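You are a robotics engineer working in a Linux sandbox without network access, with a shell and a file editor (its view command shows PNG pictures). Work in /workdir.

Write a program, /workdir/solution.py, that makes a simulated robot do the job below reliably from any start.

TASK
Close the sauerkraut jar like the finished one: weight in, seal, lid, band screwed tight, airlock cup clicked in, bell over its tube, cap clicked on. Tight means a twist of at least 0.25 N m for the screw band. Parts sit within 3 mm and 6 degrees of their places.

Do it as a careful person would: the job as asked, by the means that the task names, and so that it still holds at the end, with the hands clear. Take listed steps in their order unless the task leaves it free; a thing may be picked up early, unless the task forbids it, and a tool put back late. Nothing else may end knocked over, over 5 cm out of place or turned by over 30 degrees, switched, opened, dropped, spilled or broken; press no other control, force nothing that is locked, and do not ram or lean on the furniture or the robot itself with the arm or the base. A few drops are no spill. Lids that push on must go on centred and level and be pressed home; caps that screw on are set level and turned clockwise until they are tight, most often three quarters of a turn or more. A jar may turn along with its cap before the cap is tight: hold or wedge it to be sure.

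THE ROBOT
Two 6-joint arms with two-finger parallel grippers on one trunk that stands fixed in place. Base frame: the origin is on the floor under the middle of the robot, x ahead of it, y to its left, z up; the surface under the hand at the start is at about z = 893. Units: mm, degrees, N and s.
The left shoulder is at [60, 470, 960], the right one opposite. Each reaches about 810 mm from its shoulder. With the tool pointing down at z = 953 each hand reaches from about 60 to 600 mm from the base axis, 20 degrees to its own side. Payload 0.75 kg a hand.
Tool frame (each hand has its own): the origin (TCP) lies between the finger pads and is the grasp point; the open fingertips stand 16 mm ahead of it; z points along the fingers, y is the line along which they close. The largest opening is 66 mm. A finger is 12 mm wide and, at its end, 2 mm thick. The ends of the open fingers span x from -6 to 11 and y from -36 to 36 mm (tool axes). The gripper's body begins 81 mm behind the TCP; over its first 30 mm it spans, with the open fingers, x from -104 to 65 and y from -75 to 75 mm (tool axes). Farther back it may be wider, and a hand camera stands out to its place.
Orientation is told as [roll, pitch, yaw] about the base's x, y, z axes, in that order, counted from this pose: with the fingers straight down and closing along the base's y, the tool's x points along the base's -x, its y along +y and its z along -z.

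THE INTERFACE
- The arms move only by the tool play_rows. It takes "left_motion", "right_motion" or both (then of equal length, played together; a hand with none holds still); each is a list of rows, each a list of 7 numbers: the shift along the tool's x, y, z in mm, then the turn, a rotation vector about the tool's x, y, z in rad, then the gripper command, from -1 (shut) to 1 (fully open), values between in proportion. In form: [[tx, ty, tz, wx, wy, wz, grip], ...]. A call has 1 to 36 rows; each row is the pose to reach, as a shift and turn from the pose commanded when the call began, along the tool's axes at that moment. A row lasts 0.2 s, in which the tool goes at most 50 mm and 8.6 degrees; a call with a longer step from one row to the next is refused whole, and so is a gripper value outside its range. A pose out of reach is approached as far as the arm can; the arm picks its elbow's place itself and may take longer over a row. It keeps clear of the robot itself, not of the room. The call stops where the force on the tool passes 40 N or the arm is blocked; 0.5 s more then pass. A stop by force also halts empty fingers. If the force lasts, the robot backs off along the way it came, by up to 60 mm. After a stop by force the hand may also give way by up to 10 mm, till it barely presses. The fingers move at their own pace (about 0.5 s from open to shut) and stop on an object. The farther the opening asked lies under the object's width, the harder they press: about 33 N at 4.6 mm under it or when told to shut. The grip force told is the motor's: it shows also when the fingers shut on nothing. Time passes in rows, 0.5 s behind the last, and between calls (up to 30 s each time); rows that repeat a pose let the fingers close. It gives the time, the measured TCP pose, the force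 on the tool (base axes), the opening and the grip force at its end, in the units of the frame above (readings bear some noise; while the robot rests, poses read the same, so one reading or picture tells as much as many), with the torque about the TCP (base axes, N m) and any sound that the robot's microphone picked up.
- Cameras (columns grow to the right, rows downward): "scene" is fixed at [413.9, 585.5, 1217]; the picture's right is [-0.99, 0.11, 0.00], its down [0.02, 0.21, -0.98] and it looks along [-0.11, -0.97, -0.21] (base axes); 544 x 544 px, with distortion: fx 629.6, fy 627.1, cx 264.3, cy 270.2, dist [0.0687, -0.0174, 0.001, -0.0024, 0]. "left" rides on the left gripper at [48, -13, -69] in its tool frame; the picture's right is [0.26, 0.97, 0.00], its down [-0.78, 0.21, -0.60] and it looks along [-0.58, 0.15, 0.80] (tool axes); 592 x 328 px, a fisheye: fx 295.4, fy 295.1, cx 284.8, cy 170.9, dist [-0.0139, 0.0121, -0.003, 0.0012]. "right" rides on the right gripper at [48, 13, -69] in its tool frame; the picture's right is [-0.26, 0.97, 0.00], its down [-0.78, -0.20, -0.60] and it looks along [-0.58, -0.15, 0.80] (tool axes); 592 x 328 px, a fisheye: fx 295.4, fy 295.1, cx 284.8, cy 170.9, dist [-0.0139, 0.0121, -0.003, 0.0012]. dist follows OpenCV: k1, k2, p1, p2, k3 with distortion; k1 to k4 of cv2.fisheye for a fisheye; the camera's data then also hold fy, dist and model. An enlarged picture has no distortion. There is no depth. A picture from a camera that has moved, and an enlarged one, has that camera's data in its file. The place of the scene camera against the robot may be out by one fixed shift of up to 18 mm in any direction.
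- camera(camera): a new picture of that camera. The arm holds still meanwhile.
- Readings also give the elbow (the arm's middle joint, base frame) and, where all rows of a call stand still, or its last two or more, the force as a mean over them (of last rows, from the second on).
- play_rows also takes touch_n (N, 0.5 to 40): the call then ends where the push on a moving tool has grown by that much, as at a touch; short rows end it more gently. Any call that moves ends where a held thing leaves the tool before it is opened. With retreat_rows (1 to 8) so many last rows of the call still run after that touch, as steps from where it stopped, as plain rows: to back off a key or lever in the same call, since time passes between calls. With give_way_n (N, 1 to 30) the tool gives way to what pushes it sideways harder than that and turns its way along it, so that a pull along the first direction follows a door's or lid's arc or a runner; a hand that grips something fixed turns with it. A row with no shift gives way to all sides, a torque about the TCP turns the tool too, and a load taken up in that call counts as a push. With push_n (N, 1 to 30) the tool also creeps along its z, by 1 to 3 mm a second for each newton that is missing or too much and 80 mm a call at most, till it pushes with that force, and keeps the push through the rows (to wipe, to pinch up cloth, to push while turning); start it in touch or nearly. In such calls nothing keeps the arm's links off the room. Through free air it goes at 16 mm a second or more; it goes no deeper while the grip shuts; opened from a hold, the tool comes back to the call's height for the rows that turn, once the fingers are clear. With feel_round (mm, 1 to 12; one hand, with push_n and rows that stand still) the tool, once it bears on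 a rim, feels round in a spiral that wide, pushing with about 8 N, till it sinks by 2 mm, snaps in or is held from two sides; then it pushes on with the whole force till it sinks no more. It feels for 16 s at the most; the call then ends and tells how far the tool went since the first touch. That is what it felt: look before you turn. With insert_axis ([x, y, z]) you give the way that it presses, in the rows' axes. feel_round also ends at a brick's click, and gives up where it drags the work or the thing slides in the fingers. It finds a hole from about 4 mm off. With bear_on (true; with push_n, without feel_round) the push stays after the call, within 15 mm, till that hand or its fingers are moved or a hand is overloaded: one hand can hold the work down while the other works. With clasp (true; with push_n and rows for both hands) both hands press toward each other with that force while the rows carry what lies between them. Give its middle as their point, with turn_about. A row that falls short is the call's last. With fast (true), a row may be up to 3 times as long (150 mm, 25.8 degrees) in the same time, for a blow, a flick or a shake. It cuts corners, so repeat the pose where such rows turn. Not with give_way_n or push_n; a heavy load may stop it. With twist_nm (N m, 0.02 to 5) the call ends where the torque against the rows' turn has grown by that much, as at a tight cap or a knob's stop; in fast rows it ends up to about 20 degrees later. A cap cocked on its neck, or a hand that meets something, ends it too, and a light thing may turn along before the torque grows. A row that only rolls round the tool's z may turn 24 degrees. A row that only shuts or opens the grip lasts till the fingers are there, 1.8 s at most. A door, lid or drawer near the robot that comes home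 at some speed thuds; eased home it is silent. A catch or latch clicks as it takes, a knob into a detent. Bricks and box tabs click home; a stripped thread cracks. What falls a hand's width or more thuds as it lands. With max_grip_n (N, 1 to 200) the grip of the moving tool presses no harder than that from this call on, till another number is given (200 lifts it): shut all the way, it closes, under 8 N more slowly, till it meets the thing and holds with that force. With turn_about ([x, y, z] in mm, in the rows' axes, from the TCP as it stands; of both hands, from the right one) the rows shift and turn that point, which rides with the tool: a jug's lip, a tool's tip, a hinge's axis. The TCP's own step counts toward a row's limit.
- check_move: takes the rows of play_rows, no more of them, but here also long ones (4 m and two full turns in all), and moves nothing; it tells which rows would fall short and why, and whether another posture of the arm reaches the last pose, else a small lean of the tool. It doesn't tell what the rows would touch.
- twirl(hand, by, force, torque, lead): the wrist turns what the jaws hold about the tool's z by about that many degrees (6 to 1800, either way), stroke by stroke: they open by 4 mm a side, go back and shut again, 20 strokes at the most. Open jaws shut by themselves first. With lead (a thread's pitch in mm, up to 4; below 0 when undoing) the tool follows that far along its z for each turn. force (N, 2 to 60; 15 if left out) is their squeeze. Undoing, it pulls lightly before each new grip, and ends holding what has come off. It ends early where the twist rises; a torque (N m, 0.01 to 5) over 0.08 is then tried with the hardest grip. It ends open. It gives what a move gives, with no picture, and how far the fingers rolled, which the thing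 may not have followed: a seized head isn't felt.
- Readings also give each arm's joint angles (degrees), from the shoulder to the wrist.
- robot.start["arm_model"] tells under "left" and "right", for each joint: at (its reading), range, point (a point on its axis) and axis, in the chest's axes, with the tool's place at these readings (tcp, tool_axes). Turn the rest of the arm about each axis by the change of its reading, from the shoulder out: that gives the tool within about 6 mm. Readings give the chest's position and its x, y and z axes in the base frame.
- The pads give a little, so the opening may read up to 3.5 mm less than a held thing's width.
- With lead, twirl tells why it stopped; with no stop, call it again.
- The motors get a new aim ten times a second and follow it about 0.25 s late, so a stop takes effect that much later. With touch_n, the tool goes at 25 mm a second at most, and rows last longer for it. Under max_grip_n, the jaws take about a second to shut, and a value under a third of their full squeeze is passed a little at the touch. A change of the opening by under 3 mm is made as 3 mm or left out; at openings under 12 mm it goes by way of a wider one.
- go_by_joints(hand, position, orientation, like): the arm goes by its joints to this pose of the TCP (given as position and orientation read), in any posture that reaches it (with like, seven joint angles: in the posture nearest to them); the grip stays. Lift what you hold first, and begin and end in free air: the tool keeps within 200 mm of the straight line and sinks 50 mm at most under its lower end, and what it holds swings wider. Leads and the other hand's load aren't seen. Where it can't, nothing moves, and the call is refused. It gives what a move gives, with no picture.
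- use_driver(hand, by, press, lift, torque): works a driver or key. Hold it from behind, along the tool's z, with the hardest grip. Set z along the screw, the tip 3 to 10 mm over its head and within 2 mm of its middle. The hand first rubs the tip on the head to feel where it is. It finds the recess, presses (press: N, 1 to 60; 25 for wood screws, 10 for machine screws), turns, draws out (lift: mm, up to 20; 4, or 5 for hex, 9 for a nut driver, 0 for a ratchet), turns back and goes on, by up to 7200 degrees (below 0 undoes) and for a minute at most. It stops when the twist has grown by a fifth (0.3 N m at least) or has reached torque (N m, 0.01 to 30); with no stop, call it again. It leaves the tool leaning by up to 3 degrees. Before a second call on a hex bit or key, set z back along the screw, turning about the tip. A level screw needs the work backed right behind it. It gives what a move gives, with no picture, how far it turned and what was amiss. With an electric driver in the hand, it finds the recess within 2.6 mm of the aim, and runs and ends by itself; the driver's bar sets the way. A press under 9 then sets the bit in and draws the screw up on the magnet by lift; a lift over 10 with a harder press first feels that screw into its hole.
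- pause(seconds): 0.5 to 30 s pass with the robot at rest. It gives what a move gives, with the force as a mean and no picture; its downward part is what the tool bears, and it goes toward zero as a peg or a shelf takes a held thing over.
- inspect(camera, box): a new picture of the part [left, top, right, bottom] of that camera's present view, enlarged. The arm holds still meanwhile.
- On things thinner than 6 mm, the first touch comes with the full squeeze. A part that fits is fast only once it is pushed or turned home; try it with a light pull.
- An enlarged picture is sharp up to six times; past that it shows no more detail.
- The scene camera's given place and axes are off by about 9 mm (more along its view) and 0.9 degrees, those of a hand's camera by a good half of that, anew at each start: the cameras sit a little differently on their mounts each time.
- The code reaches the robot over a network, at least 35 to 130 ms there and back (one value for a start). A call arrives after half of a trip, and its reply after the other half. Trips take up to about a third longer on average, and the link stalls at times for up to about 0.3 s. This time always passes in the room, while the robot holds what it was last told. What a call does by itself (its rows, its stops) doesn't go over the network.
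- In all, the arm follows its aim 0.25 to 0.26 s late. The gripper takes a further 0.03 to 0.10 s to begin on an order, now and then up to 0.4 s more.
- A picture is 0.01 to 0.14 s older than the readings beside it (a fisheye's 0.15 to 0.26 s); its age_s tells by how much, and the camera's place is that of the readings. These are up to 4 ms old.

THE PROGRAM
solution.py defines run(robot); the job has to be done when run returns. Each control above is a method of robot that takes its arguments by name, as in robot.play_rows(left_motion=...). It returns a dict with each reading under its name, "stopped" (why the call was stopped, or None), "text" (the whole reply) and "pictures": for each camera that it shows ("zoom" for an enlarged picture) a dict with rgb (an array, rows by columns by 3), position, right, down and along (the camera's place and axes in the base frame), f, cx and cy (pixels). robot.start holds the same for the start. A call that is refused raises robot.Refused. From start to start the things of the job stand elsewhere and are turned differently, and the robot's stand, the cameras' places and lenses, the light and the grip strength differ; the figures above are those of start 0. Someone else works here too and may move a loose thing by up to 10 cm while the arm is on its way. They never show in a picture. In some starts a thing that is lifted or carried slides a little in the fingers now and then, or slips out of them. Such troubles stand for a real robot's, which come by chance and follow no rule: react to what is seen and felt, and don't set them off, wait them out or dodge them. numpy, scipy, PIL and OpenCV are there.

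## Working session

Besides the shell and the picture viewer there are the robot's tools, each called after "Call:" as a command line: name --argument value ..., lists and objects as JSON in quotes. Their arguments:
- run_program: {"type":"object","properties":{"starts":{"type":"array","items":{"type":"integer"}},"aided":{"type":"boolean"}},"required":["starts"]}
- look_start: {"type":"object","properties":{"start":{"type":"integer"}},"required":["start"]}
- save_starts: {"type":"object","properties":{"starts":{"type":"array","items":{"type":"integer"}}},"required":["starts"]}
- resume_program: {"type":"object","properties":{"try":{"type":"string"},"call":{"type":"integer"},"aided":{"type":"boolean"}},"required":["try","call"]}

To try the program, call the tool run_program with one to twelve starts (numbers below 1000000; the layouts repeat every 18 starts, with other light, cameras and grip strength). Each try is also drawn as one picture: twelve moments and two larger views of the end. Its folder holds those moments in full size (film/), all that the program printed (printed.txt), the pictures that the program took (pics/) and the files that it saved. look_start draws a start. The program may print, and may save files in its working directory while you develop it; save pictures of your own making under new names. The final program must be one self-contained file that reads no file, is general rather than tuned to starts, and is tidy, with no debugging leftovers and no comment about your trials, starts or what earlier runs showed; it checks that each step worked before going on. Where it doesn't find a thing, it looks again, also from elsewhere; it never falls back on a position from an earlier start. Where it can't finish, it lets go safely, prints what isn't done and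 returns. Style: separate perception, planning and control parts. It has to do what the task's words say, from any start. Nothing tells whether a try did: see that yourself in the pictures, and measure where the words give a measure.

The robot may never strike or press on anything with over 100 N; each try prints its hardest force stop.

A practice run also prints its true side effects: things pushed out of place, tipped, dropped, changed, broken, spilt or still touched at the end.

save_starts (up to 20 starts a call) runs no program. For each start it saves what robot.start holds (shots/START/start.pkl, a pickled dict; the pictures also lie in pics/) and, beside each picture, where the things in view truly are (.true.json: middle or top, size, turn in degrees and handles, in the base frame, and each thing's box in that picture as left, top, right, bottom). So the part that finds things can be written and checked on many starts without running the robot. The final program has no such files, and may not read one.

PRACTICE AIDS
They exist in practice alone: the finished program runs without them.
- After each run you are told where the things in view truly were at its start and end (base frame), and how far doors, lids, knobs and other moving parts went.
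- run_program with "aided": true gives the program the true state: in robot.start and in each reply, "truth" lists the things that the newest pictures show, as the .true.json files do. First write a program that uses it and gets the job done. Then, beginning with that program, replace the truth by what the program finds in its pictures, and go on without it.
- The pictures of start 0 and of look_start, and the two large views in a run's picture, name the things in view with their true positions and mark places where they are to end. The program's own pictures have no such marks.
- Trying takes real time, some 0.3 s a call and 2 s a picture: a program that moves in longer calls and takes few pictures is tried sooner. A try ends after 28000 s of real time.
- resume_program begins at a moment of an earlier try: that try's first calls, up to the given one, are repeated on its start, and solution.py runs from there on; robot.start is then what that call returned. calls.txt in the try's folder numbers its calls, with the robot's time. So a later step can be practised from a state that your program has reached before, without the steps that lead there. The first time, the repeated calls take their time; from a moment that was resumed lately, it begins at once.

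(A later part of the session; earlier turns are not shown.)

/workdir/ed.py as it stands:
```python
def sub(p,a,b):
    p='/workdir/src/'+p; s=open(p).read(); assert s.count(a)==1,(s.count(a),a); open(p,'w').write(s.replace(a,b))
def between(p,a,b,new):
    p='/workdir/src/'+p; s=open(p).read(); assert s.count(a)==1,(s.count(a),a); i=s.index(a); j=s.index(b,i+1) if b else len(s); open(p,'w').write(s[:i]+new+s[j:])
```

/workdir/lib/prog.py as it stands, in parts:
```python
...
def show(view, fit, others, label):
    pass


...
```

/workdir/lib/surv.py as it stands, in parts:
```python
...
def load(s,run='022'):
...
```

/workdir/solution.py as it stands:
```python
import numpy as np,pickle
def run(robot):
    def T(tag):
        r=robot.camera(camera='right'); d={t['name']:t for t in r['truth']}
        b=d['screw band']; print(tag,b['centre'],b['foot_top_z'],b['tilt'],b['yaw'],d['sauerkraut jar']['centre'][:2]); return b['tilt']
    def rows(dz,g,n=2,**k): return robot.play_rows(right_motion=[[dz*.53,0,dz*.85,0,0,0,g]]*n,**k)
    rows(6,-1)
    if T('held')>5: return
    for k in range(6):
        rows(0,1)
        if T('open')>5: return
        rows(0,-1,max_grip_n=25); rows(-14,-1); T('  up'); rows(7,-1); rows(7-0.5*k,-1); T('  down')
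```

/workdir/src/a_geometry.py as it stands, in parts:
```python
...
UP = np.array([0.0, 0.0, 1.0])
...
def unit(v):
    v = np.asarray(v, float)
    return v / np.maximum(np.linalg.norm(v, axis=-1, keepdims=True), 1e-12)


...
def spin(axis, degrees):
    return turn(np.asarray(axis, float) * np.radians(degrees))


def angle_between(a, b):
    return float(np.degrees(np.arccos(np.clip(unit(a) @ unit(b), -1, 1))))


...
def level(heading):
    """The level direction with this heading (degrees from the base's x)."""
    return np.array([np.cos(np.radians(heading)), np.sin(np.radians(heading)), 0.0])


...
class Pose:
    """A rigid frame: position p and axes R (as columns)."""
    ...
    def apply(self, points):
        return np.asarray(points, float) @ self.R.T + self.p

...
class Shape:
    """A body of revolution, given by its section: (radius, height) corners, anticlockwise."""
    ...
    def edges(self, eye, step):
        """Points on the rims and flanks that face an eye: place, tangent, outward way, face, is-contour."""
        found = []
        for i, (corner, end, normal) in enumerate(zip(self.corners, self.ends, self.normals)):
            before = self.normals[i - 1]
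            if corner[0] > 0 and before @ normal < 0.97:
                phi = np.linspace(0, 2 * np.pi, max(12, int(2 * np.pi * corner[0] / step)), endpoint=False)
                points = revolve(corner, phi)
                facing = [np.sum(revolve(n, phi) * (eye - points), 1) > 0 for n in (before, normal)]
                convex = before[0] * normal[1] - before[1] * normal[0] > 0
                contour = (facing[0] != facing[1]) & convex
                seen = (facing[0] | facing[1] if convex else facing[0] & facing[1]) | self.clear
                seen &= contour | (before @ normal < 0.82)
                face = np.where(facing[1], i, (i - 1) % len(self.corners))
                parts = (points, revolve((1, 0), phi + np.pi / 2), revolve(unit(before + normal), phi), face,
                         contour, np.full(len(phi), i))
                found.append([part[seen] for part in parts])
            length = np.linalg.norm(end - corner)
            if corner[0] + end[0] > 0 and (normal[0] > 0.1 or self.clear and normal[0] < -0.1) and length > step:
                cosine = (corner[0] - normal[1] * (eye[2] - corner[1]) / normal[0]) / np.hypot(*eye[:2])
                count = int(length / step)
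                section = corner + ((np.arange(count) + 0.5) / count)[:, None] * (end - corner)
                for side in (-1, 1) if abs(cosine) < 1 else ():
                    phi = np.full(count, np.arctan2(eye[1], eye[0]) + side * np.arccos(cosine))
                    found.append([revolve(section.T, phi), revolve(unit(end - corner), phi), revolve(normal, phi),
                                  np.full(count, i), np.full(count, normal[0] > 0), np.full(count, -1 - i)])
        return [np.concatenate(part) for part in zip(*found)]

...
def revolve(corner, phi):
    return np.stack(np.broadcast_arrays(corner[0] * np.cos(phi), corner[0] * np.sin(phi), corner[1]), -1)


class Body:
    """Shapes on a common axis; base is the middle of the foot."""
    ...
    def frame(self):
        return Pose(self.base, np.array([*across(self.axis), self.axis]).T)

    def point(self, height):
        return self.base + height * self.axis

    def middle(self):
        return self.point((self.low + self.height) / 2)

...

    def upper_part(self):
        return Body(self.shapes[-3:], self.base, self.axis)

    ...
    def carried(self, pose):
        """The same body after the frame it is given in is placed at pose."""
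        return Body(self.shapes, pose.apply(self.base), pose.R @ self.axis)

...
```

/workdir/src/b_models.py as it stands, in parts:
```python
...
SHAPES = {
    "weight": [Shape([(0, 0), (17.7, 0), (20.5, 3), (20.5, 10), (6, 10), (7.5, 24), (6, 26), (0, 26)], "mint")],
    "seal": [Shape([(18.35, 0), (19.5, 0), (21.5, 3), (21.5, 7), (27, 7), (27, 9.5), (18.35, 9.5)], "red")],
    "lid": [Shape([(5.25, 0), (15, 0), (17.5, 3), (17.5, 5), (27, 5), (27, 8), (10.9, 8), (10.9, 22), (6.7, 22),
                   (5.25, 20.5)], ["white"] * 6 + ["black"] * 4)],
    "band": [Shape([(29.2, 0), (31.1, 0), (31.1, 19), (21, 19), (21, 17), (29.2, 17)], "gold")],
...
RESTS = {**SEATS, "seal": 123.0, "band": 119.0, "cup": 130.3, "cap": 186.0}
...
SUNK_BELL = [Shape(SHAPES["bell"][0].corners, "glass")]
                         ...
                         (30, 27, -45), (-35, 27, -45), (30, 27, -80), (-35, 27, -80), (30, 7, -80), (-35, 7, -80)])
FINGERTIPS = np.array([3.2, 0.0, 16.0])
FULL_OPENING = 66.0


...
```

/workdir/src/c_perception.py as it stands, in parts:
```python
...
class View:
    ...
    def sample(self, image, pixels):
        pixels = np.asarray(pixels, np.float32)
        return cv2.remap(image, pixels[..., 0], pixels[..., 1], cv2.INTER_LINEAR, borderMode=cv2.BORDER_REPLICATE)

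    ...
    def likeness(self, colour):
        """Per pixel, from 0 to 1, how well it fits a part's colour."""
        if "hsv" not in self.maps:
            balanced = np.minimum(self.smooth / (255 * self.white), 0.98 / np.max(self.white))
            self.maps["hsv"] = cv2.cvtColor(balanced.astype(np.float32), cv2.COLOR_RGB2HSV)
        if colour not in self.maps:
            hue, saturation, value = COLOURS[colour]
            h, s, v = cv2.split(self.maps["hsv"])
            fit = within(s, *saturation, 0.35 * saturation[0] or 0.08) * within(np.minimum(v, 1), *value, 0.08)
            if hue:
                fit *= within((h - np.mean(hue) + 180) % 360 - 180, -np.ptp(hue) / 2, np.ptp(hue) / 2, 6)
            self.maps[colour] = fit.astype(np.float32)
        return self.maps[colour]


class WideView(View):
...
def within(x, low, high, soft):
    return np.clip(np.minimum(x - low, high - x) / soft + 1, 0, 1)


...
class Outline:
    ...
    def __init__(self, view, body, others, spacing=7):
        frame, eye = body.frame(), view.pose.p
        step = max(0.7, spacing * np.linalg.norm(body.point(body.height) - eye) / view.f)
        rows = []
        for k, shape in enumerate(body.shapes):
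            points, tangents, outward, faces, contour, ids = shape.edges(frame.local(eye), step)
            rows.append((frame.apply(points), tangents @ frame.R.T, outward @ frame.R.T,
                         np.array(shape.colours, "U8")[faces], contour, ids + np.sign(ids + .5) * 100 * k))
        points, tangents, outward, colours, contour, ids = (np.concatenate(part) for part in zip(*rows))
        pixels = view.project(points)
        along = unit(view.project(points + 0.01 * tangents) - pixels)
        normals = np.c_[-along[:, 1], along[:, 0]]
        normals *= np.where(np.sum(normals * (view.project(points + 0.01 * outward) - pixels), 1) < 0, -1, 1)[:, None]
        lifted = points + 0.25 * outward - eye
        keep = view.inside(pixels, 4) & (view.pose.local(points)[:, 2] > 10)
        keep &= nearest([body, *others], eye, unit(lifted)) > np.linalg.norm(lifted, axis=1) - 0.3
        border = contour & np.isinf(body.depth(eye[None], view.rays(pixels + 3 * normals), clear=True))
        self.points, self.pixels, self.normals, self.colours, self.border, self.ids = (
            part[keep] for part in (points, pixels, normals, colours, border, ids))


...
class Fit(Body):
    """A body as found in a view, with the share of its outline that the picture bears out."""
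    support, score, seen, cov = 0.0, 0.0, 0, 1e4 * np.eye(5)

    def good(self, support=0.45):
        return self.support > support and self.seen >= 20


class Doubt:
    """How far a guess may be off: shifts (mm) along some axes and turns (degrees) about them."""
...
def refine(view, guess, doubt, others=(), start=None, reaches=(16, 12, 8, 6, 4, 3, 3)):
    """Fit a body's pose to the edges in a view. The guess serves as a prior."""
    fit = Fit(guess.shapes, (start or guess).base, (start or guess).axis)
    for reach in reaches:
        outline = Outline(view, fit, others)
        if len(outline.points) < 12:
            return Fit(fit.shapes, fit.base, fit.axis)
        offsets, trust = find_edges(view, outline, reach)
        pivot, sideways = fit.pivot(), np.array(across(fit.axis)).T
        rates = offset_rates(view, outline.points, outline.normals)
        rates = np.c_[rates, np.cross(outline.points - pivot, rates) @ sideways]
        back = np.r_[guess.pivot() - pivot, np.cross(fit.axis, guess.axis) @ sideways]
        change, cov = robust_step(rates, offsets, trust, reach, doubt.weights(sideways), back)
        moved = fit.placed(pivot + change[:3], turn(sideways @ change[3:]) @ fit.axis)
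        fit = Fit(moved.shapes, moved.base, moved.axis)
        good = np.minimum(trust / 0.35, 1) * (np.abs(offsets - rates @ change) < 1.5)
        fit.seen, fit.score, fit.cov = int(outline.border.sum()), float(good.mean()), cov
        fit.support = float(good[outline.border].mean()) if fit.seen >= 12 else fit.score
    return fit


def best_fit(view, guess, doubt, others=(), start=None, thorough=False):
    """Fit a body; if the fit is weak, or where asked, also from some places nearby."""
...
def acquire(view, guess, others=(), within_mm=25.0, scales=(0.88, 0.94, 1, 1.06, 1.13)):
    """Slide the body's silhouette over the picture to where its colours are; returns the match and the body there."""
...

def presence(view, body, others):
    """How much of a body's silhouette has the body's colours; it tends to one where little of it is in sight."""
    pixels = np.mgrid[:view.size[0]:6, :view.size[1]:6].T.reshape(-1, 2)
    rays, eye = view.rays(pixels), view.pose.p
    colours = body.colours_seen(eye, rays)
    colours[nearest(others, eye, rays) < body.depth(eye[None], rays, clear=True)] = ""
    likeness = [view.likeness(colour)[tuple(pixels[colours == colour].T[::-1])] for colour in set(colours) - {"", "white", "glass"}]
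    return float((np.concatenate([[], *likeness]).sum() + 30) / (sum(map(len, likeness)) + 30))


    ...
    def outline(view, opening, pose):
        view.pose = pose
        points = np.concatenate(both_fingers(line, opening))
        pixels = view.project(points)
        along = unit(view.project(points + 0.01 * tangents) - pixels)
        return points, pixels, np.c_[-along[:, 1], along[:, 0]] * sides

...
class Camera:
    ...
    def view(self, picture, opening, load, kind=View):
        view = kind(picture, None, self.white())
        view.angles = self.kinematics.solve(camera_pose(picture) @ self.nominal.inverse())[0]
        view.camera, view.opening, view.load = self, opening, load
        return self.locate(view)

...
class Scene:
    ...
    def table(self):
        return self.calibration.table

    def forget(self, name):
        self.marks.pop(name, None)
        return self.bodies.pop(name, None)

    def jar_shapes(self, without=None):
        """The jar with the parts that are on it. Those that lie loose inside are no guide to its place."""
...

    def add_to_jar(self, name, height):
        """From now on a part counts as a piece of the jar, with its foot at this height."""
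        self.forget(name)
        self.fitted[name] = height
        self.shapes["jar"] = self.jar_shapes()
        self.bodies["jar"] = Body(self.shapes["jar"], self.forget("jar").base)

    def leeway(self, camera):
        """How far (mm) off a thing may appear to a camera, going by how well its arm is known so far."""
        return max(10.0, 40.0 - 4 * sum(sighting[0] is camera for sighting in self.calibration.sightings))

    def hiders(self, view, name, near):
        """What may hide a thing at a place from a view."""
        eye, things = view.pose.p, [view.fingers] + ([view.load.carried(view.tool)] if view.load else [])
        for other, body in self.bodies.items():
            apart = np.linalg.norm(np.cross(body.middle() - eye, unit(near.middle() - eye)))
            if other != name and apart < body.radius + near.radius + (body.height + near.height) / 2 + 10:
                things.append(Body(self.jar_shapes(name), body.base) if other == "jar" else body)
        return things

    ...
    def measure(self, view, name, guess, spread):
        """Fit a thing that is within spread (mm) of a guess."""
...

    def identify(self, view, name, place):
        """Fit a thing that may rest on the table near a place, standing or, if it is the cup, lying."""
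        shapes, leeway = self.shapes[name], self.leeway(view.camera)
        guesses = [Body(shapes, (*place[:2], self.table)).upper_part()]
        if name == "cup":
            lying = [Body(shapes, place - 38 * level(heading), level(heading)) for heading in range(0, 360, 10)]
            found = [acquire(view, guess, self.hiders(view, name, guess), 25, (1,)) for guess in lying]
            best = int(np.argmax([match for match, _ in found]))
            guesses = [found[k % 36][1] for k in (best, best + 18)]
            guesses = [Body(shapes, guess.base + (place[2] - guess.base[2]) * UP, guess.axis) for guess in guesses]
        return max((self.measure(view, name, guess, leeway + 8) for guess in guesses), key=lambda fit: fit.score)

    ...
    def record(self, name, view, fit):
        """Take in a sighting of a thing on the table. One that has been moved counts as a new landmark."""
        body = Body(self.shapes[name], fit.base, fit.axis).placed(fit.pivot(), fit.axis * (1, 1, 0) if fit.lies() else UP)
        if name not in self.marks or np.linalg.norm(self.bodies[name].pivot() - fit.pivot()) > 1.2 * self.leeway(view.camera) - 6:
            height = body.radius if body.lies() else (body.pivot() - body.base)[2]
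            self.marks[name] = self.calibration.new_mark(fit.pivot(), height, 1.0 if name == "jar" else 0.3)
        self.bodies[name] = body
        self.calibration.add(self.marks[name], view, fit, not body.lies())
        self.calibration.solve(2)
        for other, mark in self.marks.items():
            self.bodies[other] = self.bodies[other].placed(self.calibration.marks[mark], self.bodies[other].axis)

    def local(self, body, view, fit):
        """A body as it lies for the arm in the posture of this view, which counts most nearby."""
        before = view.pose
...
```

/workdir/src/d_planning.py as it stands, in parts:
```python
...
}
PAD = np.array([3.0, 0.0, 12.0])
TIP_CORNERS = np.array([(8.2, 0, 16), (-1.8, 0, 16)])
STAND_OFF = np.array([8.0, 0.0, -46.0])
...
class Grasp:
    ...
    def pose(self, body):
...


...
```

```bash
cd /workdir; rm -rf src_ctx5; cp -r src src_ctx5; cat ed.py; cat > /tmp/e1.py <<'E'
import sys; sys.path.insert(0,'/workdir')
from ed import *
A,B,C='src/a_geometry.py','src/b_models.py','src/c_perception.py'
sub(A,'''    def upper_part(self):''','''    def turned(self, R):
        return self.carried(Pose().turned(R, self.middle()))

    def opaque(self):
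        return Body([Shape(shape.corners, shape.colours) for shape in self.shapes], self.base, self.axis)

    def tilt(self):
        return angle_between(self.axis, UP)

    def upper_part(self):''')
sub(A,'''                parts = (points, revolve((1, 0), phi + np.pi / 2), revolve(unit(before + normal), phi), face,
                         contour, np.full(len(phi), i))
''','''                parts = (points, revolve((1, 0), phi + np.pi / 2), revolve(unit(before + normal), phi), face, contour)
''')
sub(A,'''np.full(count, normal[0] > 0), np.full(count, -1 - i)])''','''np.full(count, normal[0] > 0)])''')
sub(C,'''        for k, shape in enumerate(body.shapes):
            points, tangents, outward, faces, contour, ids = shape.edges(frame.local(eye), step)
''','''        for shape in body.shapes:
            points, tangents, outward, faces, contour = shape.edges(frame.local(eye), step)
''')
sub(C,'''[faces], contour, ids + np.sign(ids + .5) * 100 * k))
        points, tangents, outward, colours, contour, ids = (''','''[faces], contour))
        points, tangents, outward, colours, contour = (''')
sub(C,'''self.colours, self.border, self.ids = (
            part[keep] for part in (points, pixels, normals, colours, border, ids))''','''self.colours, self.border = (
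            part[keep] for part in (points, pixels, normals, colours, border))''')
sub(C,'''            if hue:
                fit *= within((h - np.mean(hue) + 180) % 360 - 180, -np.ptp(hue) / 2, np.ptp(hue) / 2, 6)
            self.maps[colour] = fit.astype(np.float32)
        return self.maps[colour]
''','''            if hue:
                off_hue = np.abs((h - np.mean(hue) + 180) % 360 - 180) - np.ptp(hue) / 2
                glaring = (self.smooth.max(-1) > 246) * within(s, 0.25, 1, 0.1) * within(off_hue, -180, 10, 6)
                fit = np.maximum(fit * within(off_hue, -180, 0, 6), 0.7 * glaring)
            self.maps[colour] = fit.astype(np.float32)
        return self.maps[colour]

    def washed_out(self, pixels, normals):
        """Whether the picture is burnt white on both sides of these edge points."""
        sides = self.sample(self.smooth, pixels[:, None] + np.array([-3, 3])[:, None] * normals[:, None])
        return sides.min((1, 2)) > 236
''')
sub(C,'''    support, score, seen, cov = 0.0, 0.0, 0, 1e4 * np.eye(5)

    def good(self, support=0.45):
        return self.support > support and self.seen >= 20
''','''    support, score, seen, cov = 0.0, 0.0, 0, 1e4 * np.eye(5)

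    def good(self, support=0.45):
        """Support counts the silhouette alone, score all edges."""
        return self.seen >= 20 and (self.support > support or self.score > max(support, 0.5))
''')
sub(C,'''        fit.seen, fit.score, fit.cov = int(outline.border.sum()), float(good.mean()), cov
        fit.support = float(good[outline.border].mean()) if fit.seen >= 12 else fit.score
''','''        telling = np.where(view.washed_out(outline.pixels, outline.normals), 0.25, 1.0)
        fit.seen, fit.score, fit.cov = int(outline.border.sum()), np.average(good, weights=telling), cov
        fit.support = np.average(good, weights=telling * outline.border) if fit.seen >= 12 else fit.score
''')
sub(C,'''def presence(view, body, others):
    """How much of a body's silhouette has the body's colours; it tends to one where little of it is in sight."""
    pixels = np.mgrid[:view.size[0]:6, :view.size[1]:6].T.reshape(-1, 2)
''','''def find_among(view, guesses, doubt, others, within_mm):
    """Fit a body that lies roughly like one of these guesses."""
    found = sorted(((*acquire(view, guess, others, within_mm, (0.95, 1, 1.05)), guess) for guess in guesses),
                   key=lambda entry: -entry[0])
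    return max((best_fit(view, guess, doubt, others, start) for _, start, guess in found[:3]), key=lambda fit: fit.score)


def find_load(view, trust):
    """Fit the thing in the fingers, which may have slid along the pads and turned about the line between them.

    Its distance from the camera is hard to tell. Unless it has plainly slid, only a share (trust) of that change is taken."""
    guess, others, axes, pad = view.load.carried(view.tool), [view.fingers], view.tool.R, view.tool.apply(PAD)
    clear = guess.shapes[0].clear
    fit = best_fit(view, guess, Doubt((3, 0.7, 3), (2, 6, 2), axes), others, thorough=clear)
    if not fit.good(0.7) or apart(fit, guess):
        doubt = Doubt((8, 0.7, 8), (2, 15, 2), axes)
        turned = [guess.carried(Pose().turned(spin(axes[:, 1], by), pad)) for by in (0, -8, 8, -16, 16)]
        fits = [refine(view, guess, doubt, others, Body(start.shapes, start.base - sunk * UP, start.axis))
                for start in turned for sunk in (0, 4.5)] if clear else [find_among(view, turned, doubt, others, 12)]
        fit = max([fit] + fits, key=lambda entry: entry.score)
    show(view, fit, others, "held")
    height = (pad - guess.base) @ guess.axis
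    shift, ray = fit.point(height) - guess.point(height), unit(guess.point(height) - view.pose.p)
    if np.linalg.norm(np.cross(shift, ray)) < 1.5:
        fit.base -= (1 - trust) * (shift @ ray) * ray
    return fit


def apart(a, b):
    """Whether two placings of a body differ by more than a picture's noise."""
    return np.linalg.norm(a.base - b.base) > 1.5 or angle_between(a.axis, b.axis) > 3


def presence(view, body, others):
    """How much of a body's silhouette has the body's colours; it tends to one where little of it is in sight."""
    pixels = np.mgrid[:view.size[0]:4, :view.size[1]:4].T.reshape(-1, 2)
''')
sub(C,'''([view.load.carried(view.tool)] if view.load else [])''','''([view.load.carried(view.tool).opaque()] if view.load else [])''')
sub(C,'''            apart = np.linalg.norm(np.cross(body.middle() - eye, unit(near.middle() - eye)))
            if other != name and apart < body''','''            aside = np.linalg.norm(np.cross(body.middle() - eye, unit(near.middle() - eye)))
            if other != name and aside < body''')
between(C,'''    def add_to_jar(self, name, height):''','''    def leeway(''','''    def add_to_jar(self, name, height):
        """From now on a part counts as a piece of the jar, with its foot at this height."""
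        self.forget(name)
        self.fitted[name] = height
        self.reshape_jar()

    def take_from_jar(self, name):
        if self.fitted.pop(name, None):
            self.reshape_jar()

    def reshape_jar(self):
        self.shapes["jar"] = self.jar_shapes()
        self.bodies["jar"] = Body(self.shapes["jar"], self.forget("jar").base)

    def perched(self, body):
        """Whether a loose part lies high over the table, that is, on the jar."""
        return body.base[2] > self.table + 60

''')
sub(C,'''    def identify(self, view, name, place):''','''    def find_on_jar(self, view, name, jar):
        """Fit a part that should lie in its place on the jar, but may have come to rest higher or askew."""
        seat = jar.point(self.fitted.get(name, RESTS[name]))
        fit = self.measure(view, name, Body(SUNK_BELL if name == "bell" else SHAPES[name], seat), 3)
        if not fit.good(0.6):
            raised = Body(SHAPES[name], seat + 5 * UP)
            guesses = [raised] + [raised.turned(spin(level(heading), tilt)) for tilt in (14, 28) for heading in range(0, 360, 45)]
            others = self.hiders(view, name, raised)
            fit = max(fit, find_among(view, guesses, Doubt(12, 12), others, 25), key=lambda entry: entry.score)
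            show(view, fit, others, "askew " + name)
        sight = unit(fit.base - view.pose.p)
        fit.base += sight * np.clip((seat - fit.base)[:2] @ sight[:2] / (sight[:2] @ sight[:2] + 0.1), -3, 3)
        return fit

    def identify(self, view, name, place):''')
sub(C,'''        """Take in a sighting of a thing on the table. One that has been moved counts as a new landmark."""
''','''        """Take in a sighting. A thing on the table serves as a landmark; once it has been moved, as a new one."""
        if self.perched(fit):
            self.bodies[name] = Body(self.shapes[name], fit.base, fit.axis)
            return
''')
sub(B,'''FINGERTIPS = np.array([3.2, 0.0, 16.0])
''','''FINGERTIPS = np.array([3.2, 0.0, 16.0])
PAD = np.array([3.0, 0.0, 12.0])
''')
D='src/d_planning.py'
sub(D,'''PAD = np.array([3.0, 0.0, 12.0])
''','')
E
python3 /tmp/e1.py
```

```text
def sub(p,a,b):
    p='/workdir/src/'+p; s=open(p).read(); assert s.count(a)==1,(s.count(a),a); open(p,'w').write(s.replace(a,b))
def between(p,a,b,new):
    p='/workdir/src/'+p; s=open(p).read(); assert s.count(a)==1,(s.count(a),a); i=s.index(a); j=s.index(b,i+1) if b else len(s); open(p,'w').write(s[:i]+new+s[j:])Traceback (most recent call last):
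  File "/tmp/e1.py", line 4, in <module>
    sub(A,'''    def upper_part(self):''','''    def turned(self, R):
    ~~~^^^^^^^^^^^^^^^^^^^^^^^^^^^^^^^^^^^^^^^^^^^^^^^^^^^^^^^^^^^^^^
            return self.carried(Pose().turned(R, self.middle()))
            ^^^^^^^^^^^^^^^^^^^^^^^^^^^^^^^^^^^^^^^^^^^^^^^^^^^^
    ...<6 lines>...
    
    
        def upper_part(self):''')
        ^^^^^^^^^^^^^^^^^^^^^^^^^
  File "/workdir/ed.py", line 2, in sub
    p='/workdir/src/'+p; s=open(p).read(); assert s.count(a)==1,(s.count(a),a); open(p,'w').write(s.replace(a,b))
                           ~~~~^^^
FileNotFoundError: [Errno 2] No such file or directory: '/workdir/src/src/a_geometry.py'
```

```bash
cd /workdir; ls; wc -l src/*; cat ed.py; cat dev.sh; cat build.py; cat /tmp/e1.py
```

```text
build.py
dev.sh
dg.py
dimfit.py
dims.json
ed.py
err.pkl
fits.pkl
g.py
lg.py
lib
mont.py
pics
runs
shots
slides.py
solution.py
src
src_ctx3
src_ctx5
start0
t.py
t_blob.py
t_cup.py
t_dim.py
t_find.py
t_map.py
t_plan.py
tab.py
timing.py
tt.py
v
   304 src/a_geometry.py
    87 src/b_models.py
   607 src/c_perception.py
   451 src/d_planning.py
   186 src/e_control.py
   489 src/f_task.py
  2124 total
def sub(p,a,b):
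    p='/workdir/src/'+p; s=open(p).read(); assert s.count(a)==1,(s.count(a),a); open(p,'w').write(s.replace(a,b))
def between(p,a,b,new):
    p='/workdir/src/'+p; s=open(p).read(); assert s.count(a)==1,(s.count(a),a); i=s.index(a); j=s.index(b,i+1) if b else len(s); open(p,'w').write(s[:i]+new+s[j:])
#!/bin/bash
# dev.sh [ckpath first last] | dev.sh - first last
cd /workdir; python3 build.py
if [ -z "$1" ] || [ "$1" = "-" ]; then ck=None; else ck="'$1'"; fi
cat > solution.py <<EOT
import sys
sys.path.insert(0,'/workdir/lib')
from exp import main
def run(robot): main(robot,$ck,${2:-0},${3:-99})
EOT
import glob,sys
s=''.join(open(f).read() for f in sorted(glob.glob('/workdir/src/*.py')))
open('/workdir/lib/prog.py','w').write(s)
if len(sys.argv)>1: open('/workdir/solution.py','w').write(s)
import sys; sys.path.insert(0,'/workdir')
from ed import *
A,B,C='src/a_geometry.py','src/b_models.py','src/c_perception.py'
sub(A,'''    def upper_part(self):''','''    def turned(self, R):
        return self.carried(Pose().turned(R, self.middle()))

    def opaque(self):
        return Body([Shape(shape.corners, shape.colours) for shape in self.shapes], self.base, self.axis)

    def tilt(self):
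        return angle_between(self.axis, UP)

    def upper_part(self):''')
sub(A,'''                parts = (points, revolve((1, 0), phi + np.pi / 2), revolve(unit(before + normal), phi), face,
                         contour, np.full(len(phi), i))
''','''                parts = (points, revolve((1, 0), phi + np.pi / 2), revolve(unit(before + normal), phi), face, contour)
''')
sub(A,'''np.full(count, normal[0] > 0), np.full(count, -1 - i)])''','''np.full(count, normal[0] > 0)])''')
sub(C,'''        for k, shape in enumerate(body.shapes):
            points, tangents, outward, faces, contour, ids = shape.edges(frame.local(eye), step)
''','''        for shape in body.shapes:
            points, tangents, outward, faces, contour = shape.edges(frame.local(eye), step)
''')
sub(C,'''[faces], contour, ids + np.sign(ids + .5) * 100 * k))
        points, tangents, outward, colours, contour, ids = (''','''[faces], contour))
        points, tangents, outward, colours, contour = (''')
sub(C,'''self.colours, self.border, self.ids = (
            part[keep] for part in (points, pixels, normals, colours, border, ids))''','''self.colours, self.border = (
            part[keep] for part in (points, pixels, normals, colours, border))''')
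sub(C,'''            if hue:
                fit *= within((h - np.mean(hue) + 180) % 360 - 180, -np.ptp(hue) / 2, np.ptp(hue) / 2, 6)
            self.maps[colour] = fit.astype(np.float32)
        return self.maps[colour]
''','''            if hue:
                off_hue = np.abs((h - np.mean(hue) + 180) % 360 - 180) - np.ptp(hue) / 2
                glaring = (self.smooth.max(-1) > 246) * within(s, 0.25, 1, 0.1) * within(off_hue, -180, 10, 6)
                fit = np.maximum(fit * within(off_hue, -180, 0, 6), 0.7 * glaring)
            self.maps[colour] = fit.astype(np.float32)
        return self.maps[colour]

    def washed_out(self, pixels, normals):
        """Whether the picture is burnt white on both sides of these edge points."""
        sides = self.sample(self.smooth, pixels[:, None] + np.array([-3, 3])[:, None] * normals[:, None])
        return sides.min((1, 2)) > 236
''')
sub(C,'''    support, score, seen, cov = 0.0, 0.0, 0, 1e4 * np.eye(5)

    def good(self, support=0.45):
        return self.support > support and self.seen >= 20
''','''    support, score, seen, cov = 0.0, 0.0, 0, 1e4 * np.eye(5)

    def good(self, support=0.45):
        """Support counts the silhouette alone, score all edges."""
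        return self.seen >= 20 and (self.support > support or self.score > max(support, 0.5))
''')
sub(C,'''        fit.seen, fit.score, fit.cov = int(outline.border.sum()), float(good.mean()), cov
        fit.support = float(good[outline.border].mean()) if fit.seen >= 12 else fit.score
''','''        telling = np.where(view.washed_out(outline.pixels, outline.normals), 0.25, 1.0)
        fit.seen, fit.score, fit.cov = int(outline.border.sum()), np.average(good, weights=telling), cov
        fit.support = np.average(good, weights=telling * outline.border) if fit.seen >= 12 else fit.score
''')
sub(C,'''def presence(view, body, others):
    """How much of a body's silhouette has the body's colours; it tends to one where little of it is in sight."""
    pixels = np.mgrid[:view.size[0]:6, :view.size[1]:6].T.reshape(-1, 2)
''','''def find_among(view, guesses, doubt, others, within_mm):
    """Fit a body that lies roughly like one of these guesses."""
    found = sorted(((*acquire(view, guess, others, within_mm, (0.95, 1, 1.05)), guess) for guess in guesses),
                   key=lambda entry: -entry[0])
    return max((best_fit(view, guess, doubt, others, start) for _, start, guess in found[:3]), key=lambda fit: fit.score)


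def find_load(view, trust):
    """Fit the thing in the fingers, which may have slid along the pads and turned about the line between them.

    Its distance from the camera is hard to tell. Unless it has plainly slid, only a share (trust) of that change is taken."""
    guess, others, axes, pad = view.load.carried(view.tool), [view.fingers], view.tool.R, view.tool.apply(PAD)
    clear = guess.shapes[0].clear
    fit = best_fit(view, guess, Doubt((3, 0.7, 3), (2, 6, 2), axes), others, thorough=clear)
    if not fit.good(0.7) or apart(fit, guess):
        doubt = Doubt((8, 0.7, 8), (2, 15, 2), axes)
        turned = [guess.carried(Pose().turned(spin(axes[:, 1], by), pad)) for by in (0, -8, 8, -16, 16)]
        fits = [refine(view, guess, doubt, others, Body(start.shapes, start.base - sunk * UP, start.axis))
                for start in turned for sunk in (0, 4.5)] if clear else [find_among(view, turned, doubt, others, 12)]
        fit = max([fit] + fits, key=lambda entry: entry.score)
    show(view, fit, others, "held")
    height = (pad - guess.base) @ guess.axis
    shift, ray = fit.point(height) - guess.point(height), unit(guess.point(height) - view.pose.p)
    if np.linalg.norm(np.cross(shift, ray)) < 1.5:
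        fit.base -= (1 - trust) * (shift @ ray) * ray
    return fit


def apart(a, b):
    """Whether two placings of a body differ by more than a picture's noise."""
    return np.linalg.norm(a.base - b.base) > 1.5 or angle_between(a.axis, b.axis) > 3


def presence(view, body, others):
    """How much of a body's silhouette has the body's colours; it tends to one where little of it is in sight."""
    pixels = np.mgrid[:view.size[0]:4, :view.size[1]:4].T.reshape(-1, 2)
''')
sub(C,'''([view.load.carried(view.tool)] if view.load else [])''','''([view.load.carried(view.tool).opaque()] if view.load else [])''')
sub(C,'''            apart = np.linalg.norm(np.cross(body.middle() - eye, unit(near.middle() - eye)))
            if other != name and apart < body''','''            aside = np.linalg.norm(np.cross(body.middle() - eye, unit(near.middle() - eye)))
            if other != name and aside < body''')
between(C,'''    def add_to_jar(self, name, height):''','''    def leeway(''','''    def add_to_jar(self, name, height):
        """From now on a part counts as a piece of the jar, with its foot at this height."""
        self.forget(name)
        self.fitted[name] = height
        self.reshape_jar()

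    def take_from_jar(self, name):
        if self.fitted.pop(name, None):
            self.reshape_jar()

    def reshape_jar(self):
        self.shapes["jar"] = self.jar_shapes()
        self.bodies["jar"] = Body(self.shapes["jar"], self.forget("jar").base)

    def perched(self, body):
        """Whether a loose part lies high over the table, that is, on the jar."""
        return body.base[2] > self.table + 60

''')
sub(C,'''    def identify(self, view, name, place):''','''    def find_on_jar(self, view, name, jar):
        """Fit a part that should lie in its place on the jar, but may have come to rest higher or askew."""
        seat = jar.point(self.fitted.get(name, RESTS[name]))
        fit = self.measure(view, name, Body(SUNK_BELL if name == "bell" else SHAPES[name], seat), 3)
        if not fit.good(0.6):
            raised = Body(SHAPES[name], seat + 5 * UP)
            guesses = [raised] + [raised.turned(spin(level(heading), tilt)) for tilt in (14, 28) for heading in range(0, 360, 45)]
            others = self.hiders(view, name, raised)
            fit = max(fit, find_among(view, guesses, Doubt(12, 12), others, 25), key=lambda entry: entry.score)
            show(view, fit, others, "askew " + name)
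        sight = unit(fit.base - view.pose.p)
        fit.base += sight * np.clip((seat - fit.base)[:2] @ sight[:2] / (sight[:2] @ sight[:2] + 0.1), -3, 3)
        return fit

    def identify(self, view, name, place):''')
sub(C,'''        """Take in a sighting of a thing on the table. One that has been moved counts as a new landmark."""
''','''        """Take in a sighting. A thing on the table serves as a landmark; once it has been moved, as a new one."""
        if self.perched(fit):
            self.bodies[name] = Body(self.shapes[name], fit.base, fit.axis)
            return
''')
sub(B,'''FINGERTIPS = np.array([3.2, 0.0, 16.0])
''','''FINGERTIPS = np.array([3.2, 0.0, 16.0])
PAD = np.array([3.0, 0.0, 12.0])
''')
D='src/d_planning.py'
sub(D,'''PAD = np.array([3.0, 0.0, 12.0])
''','')
```

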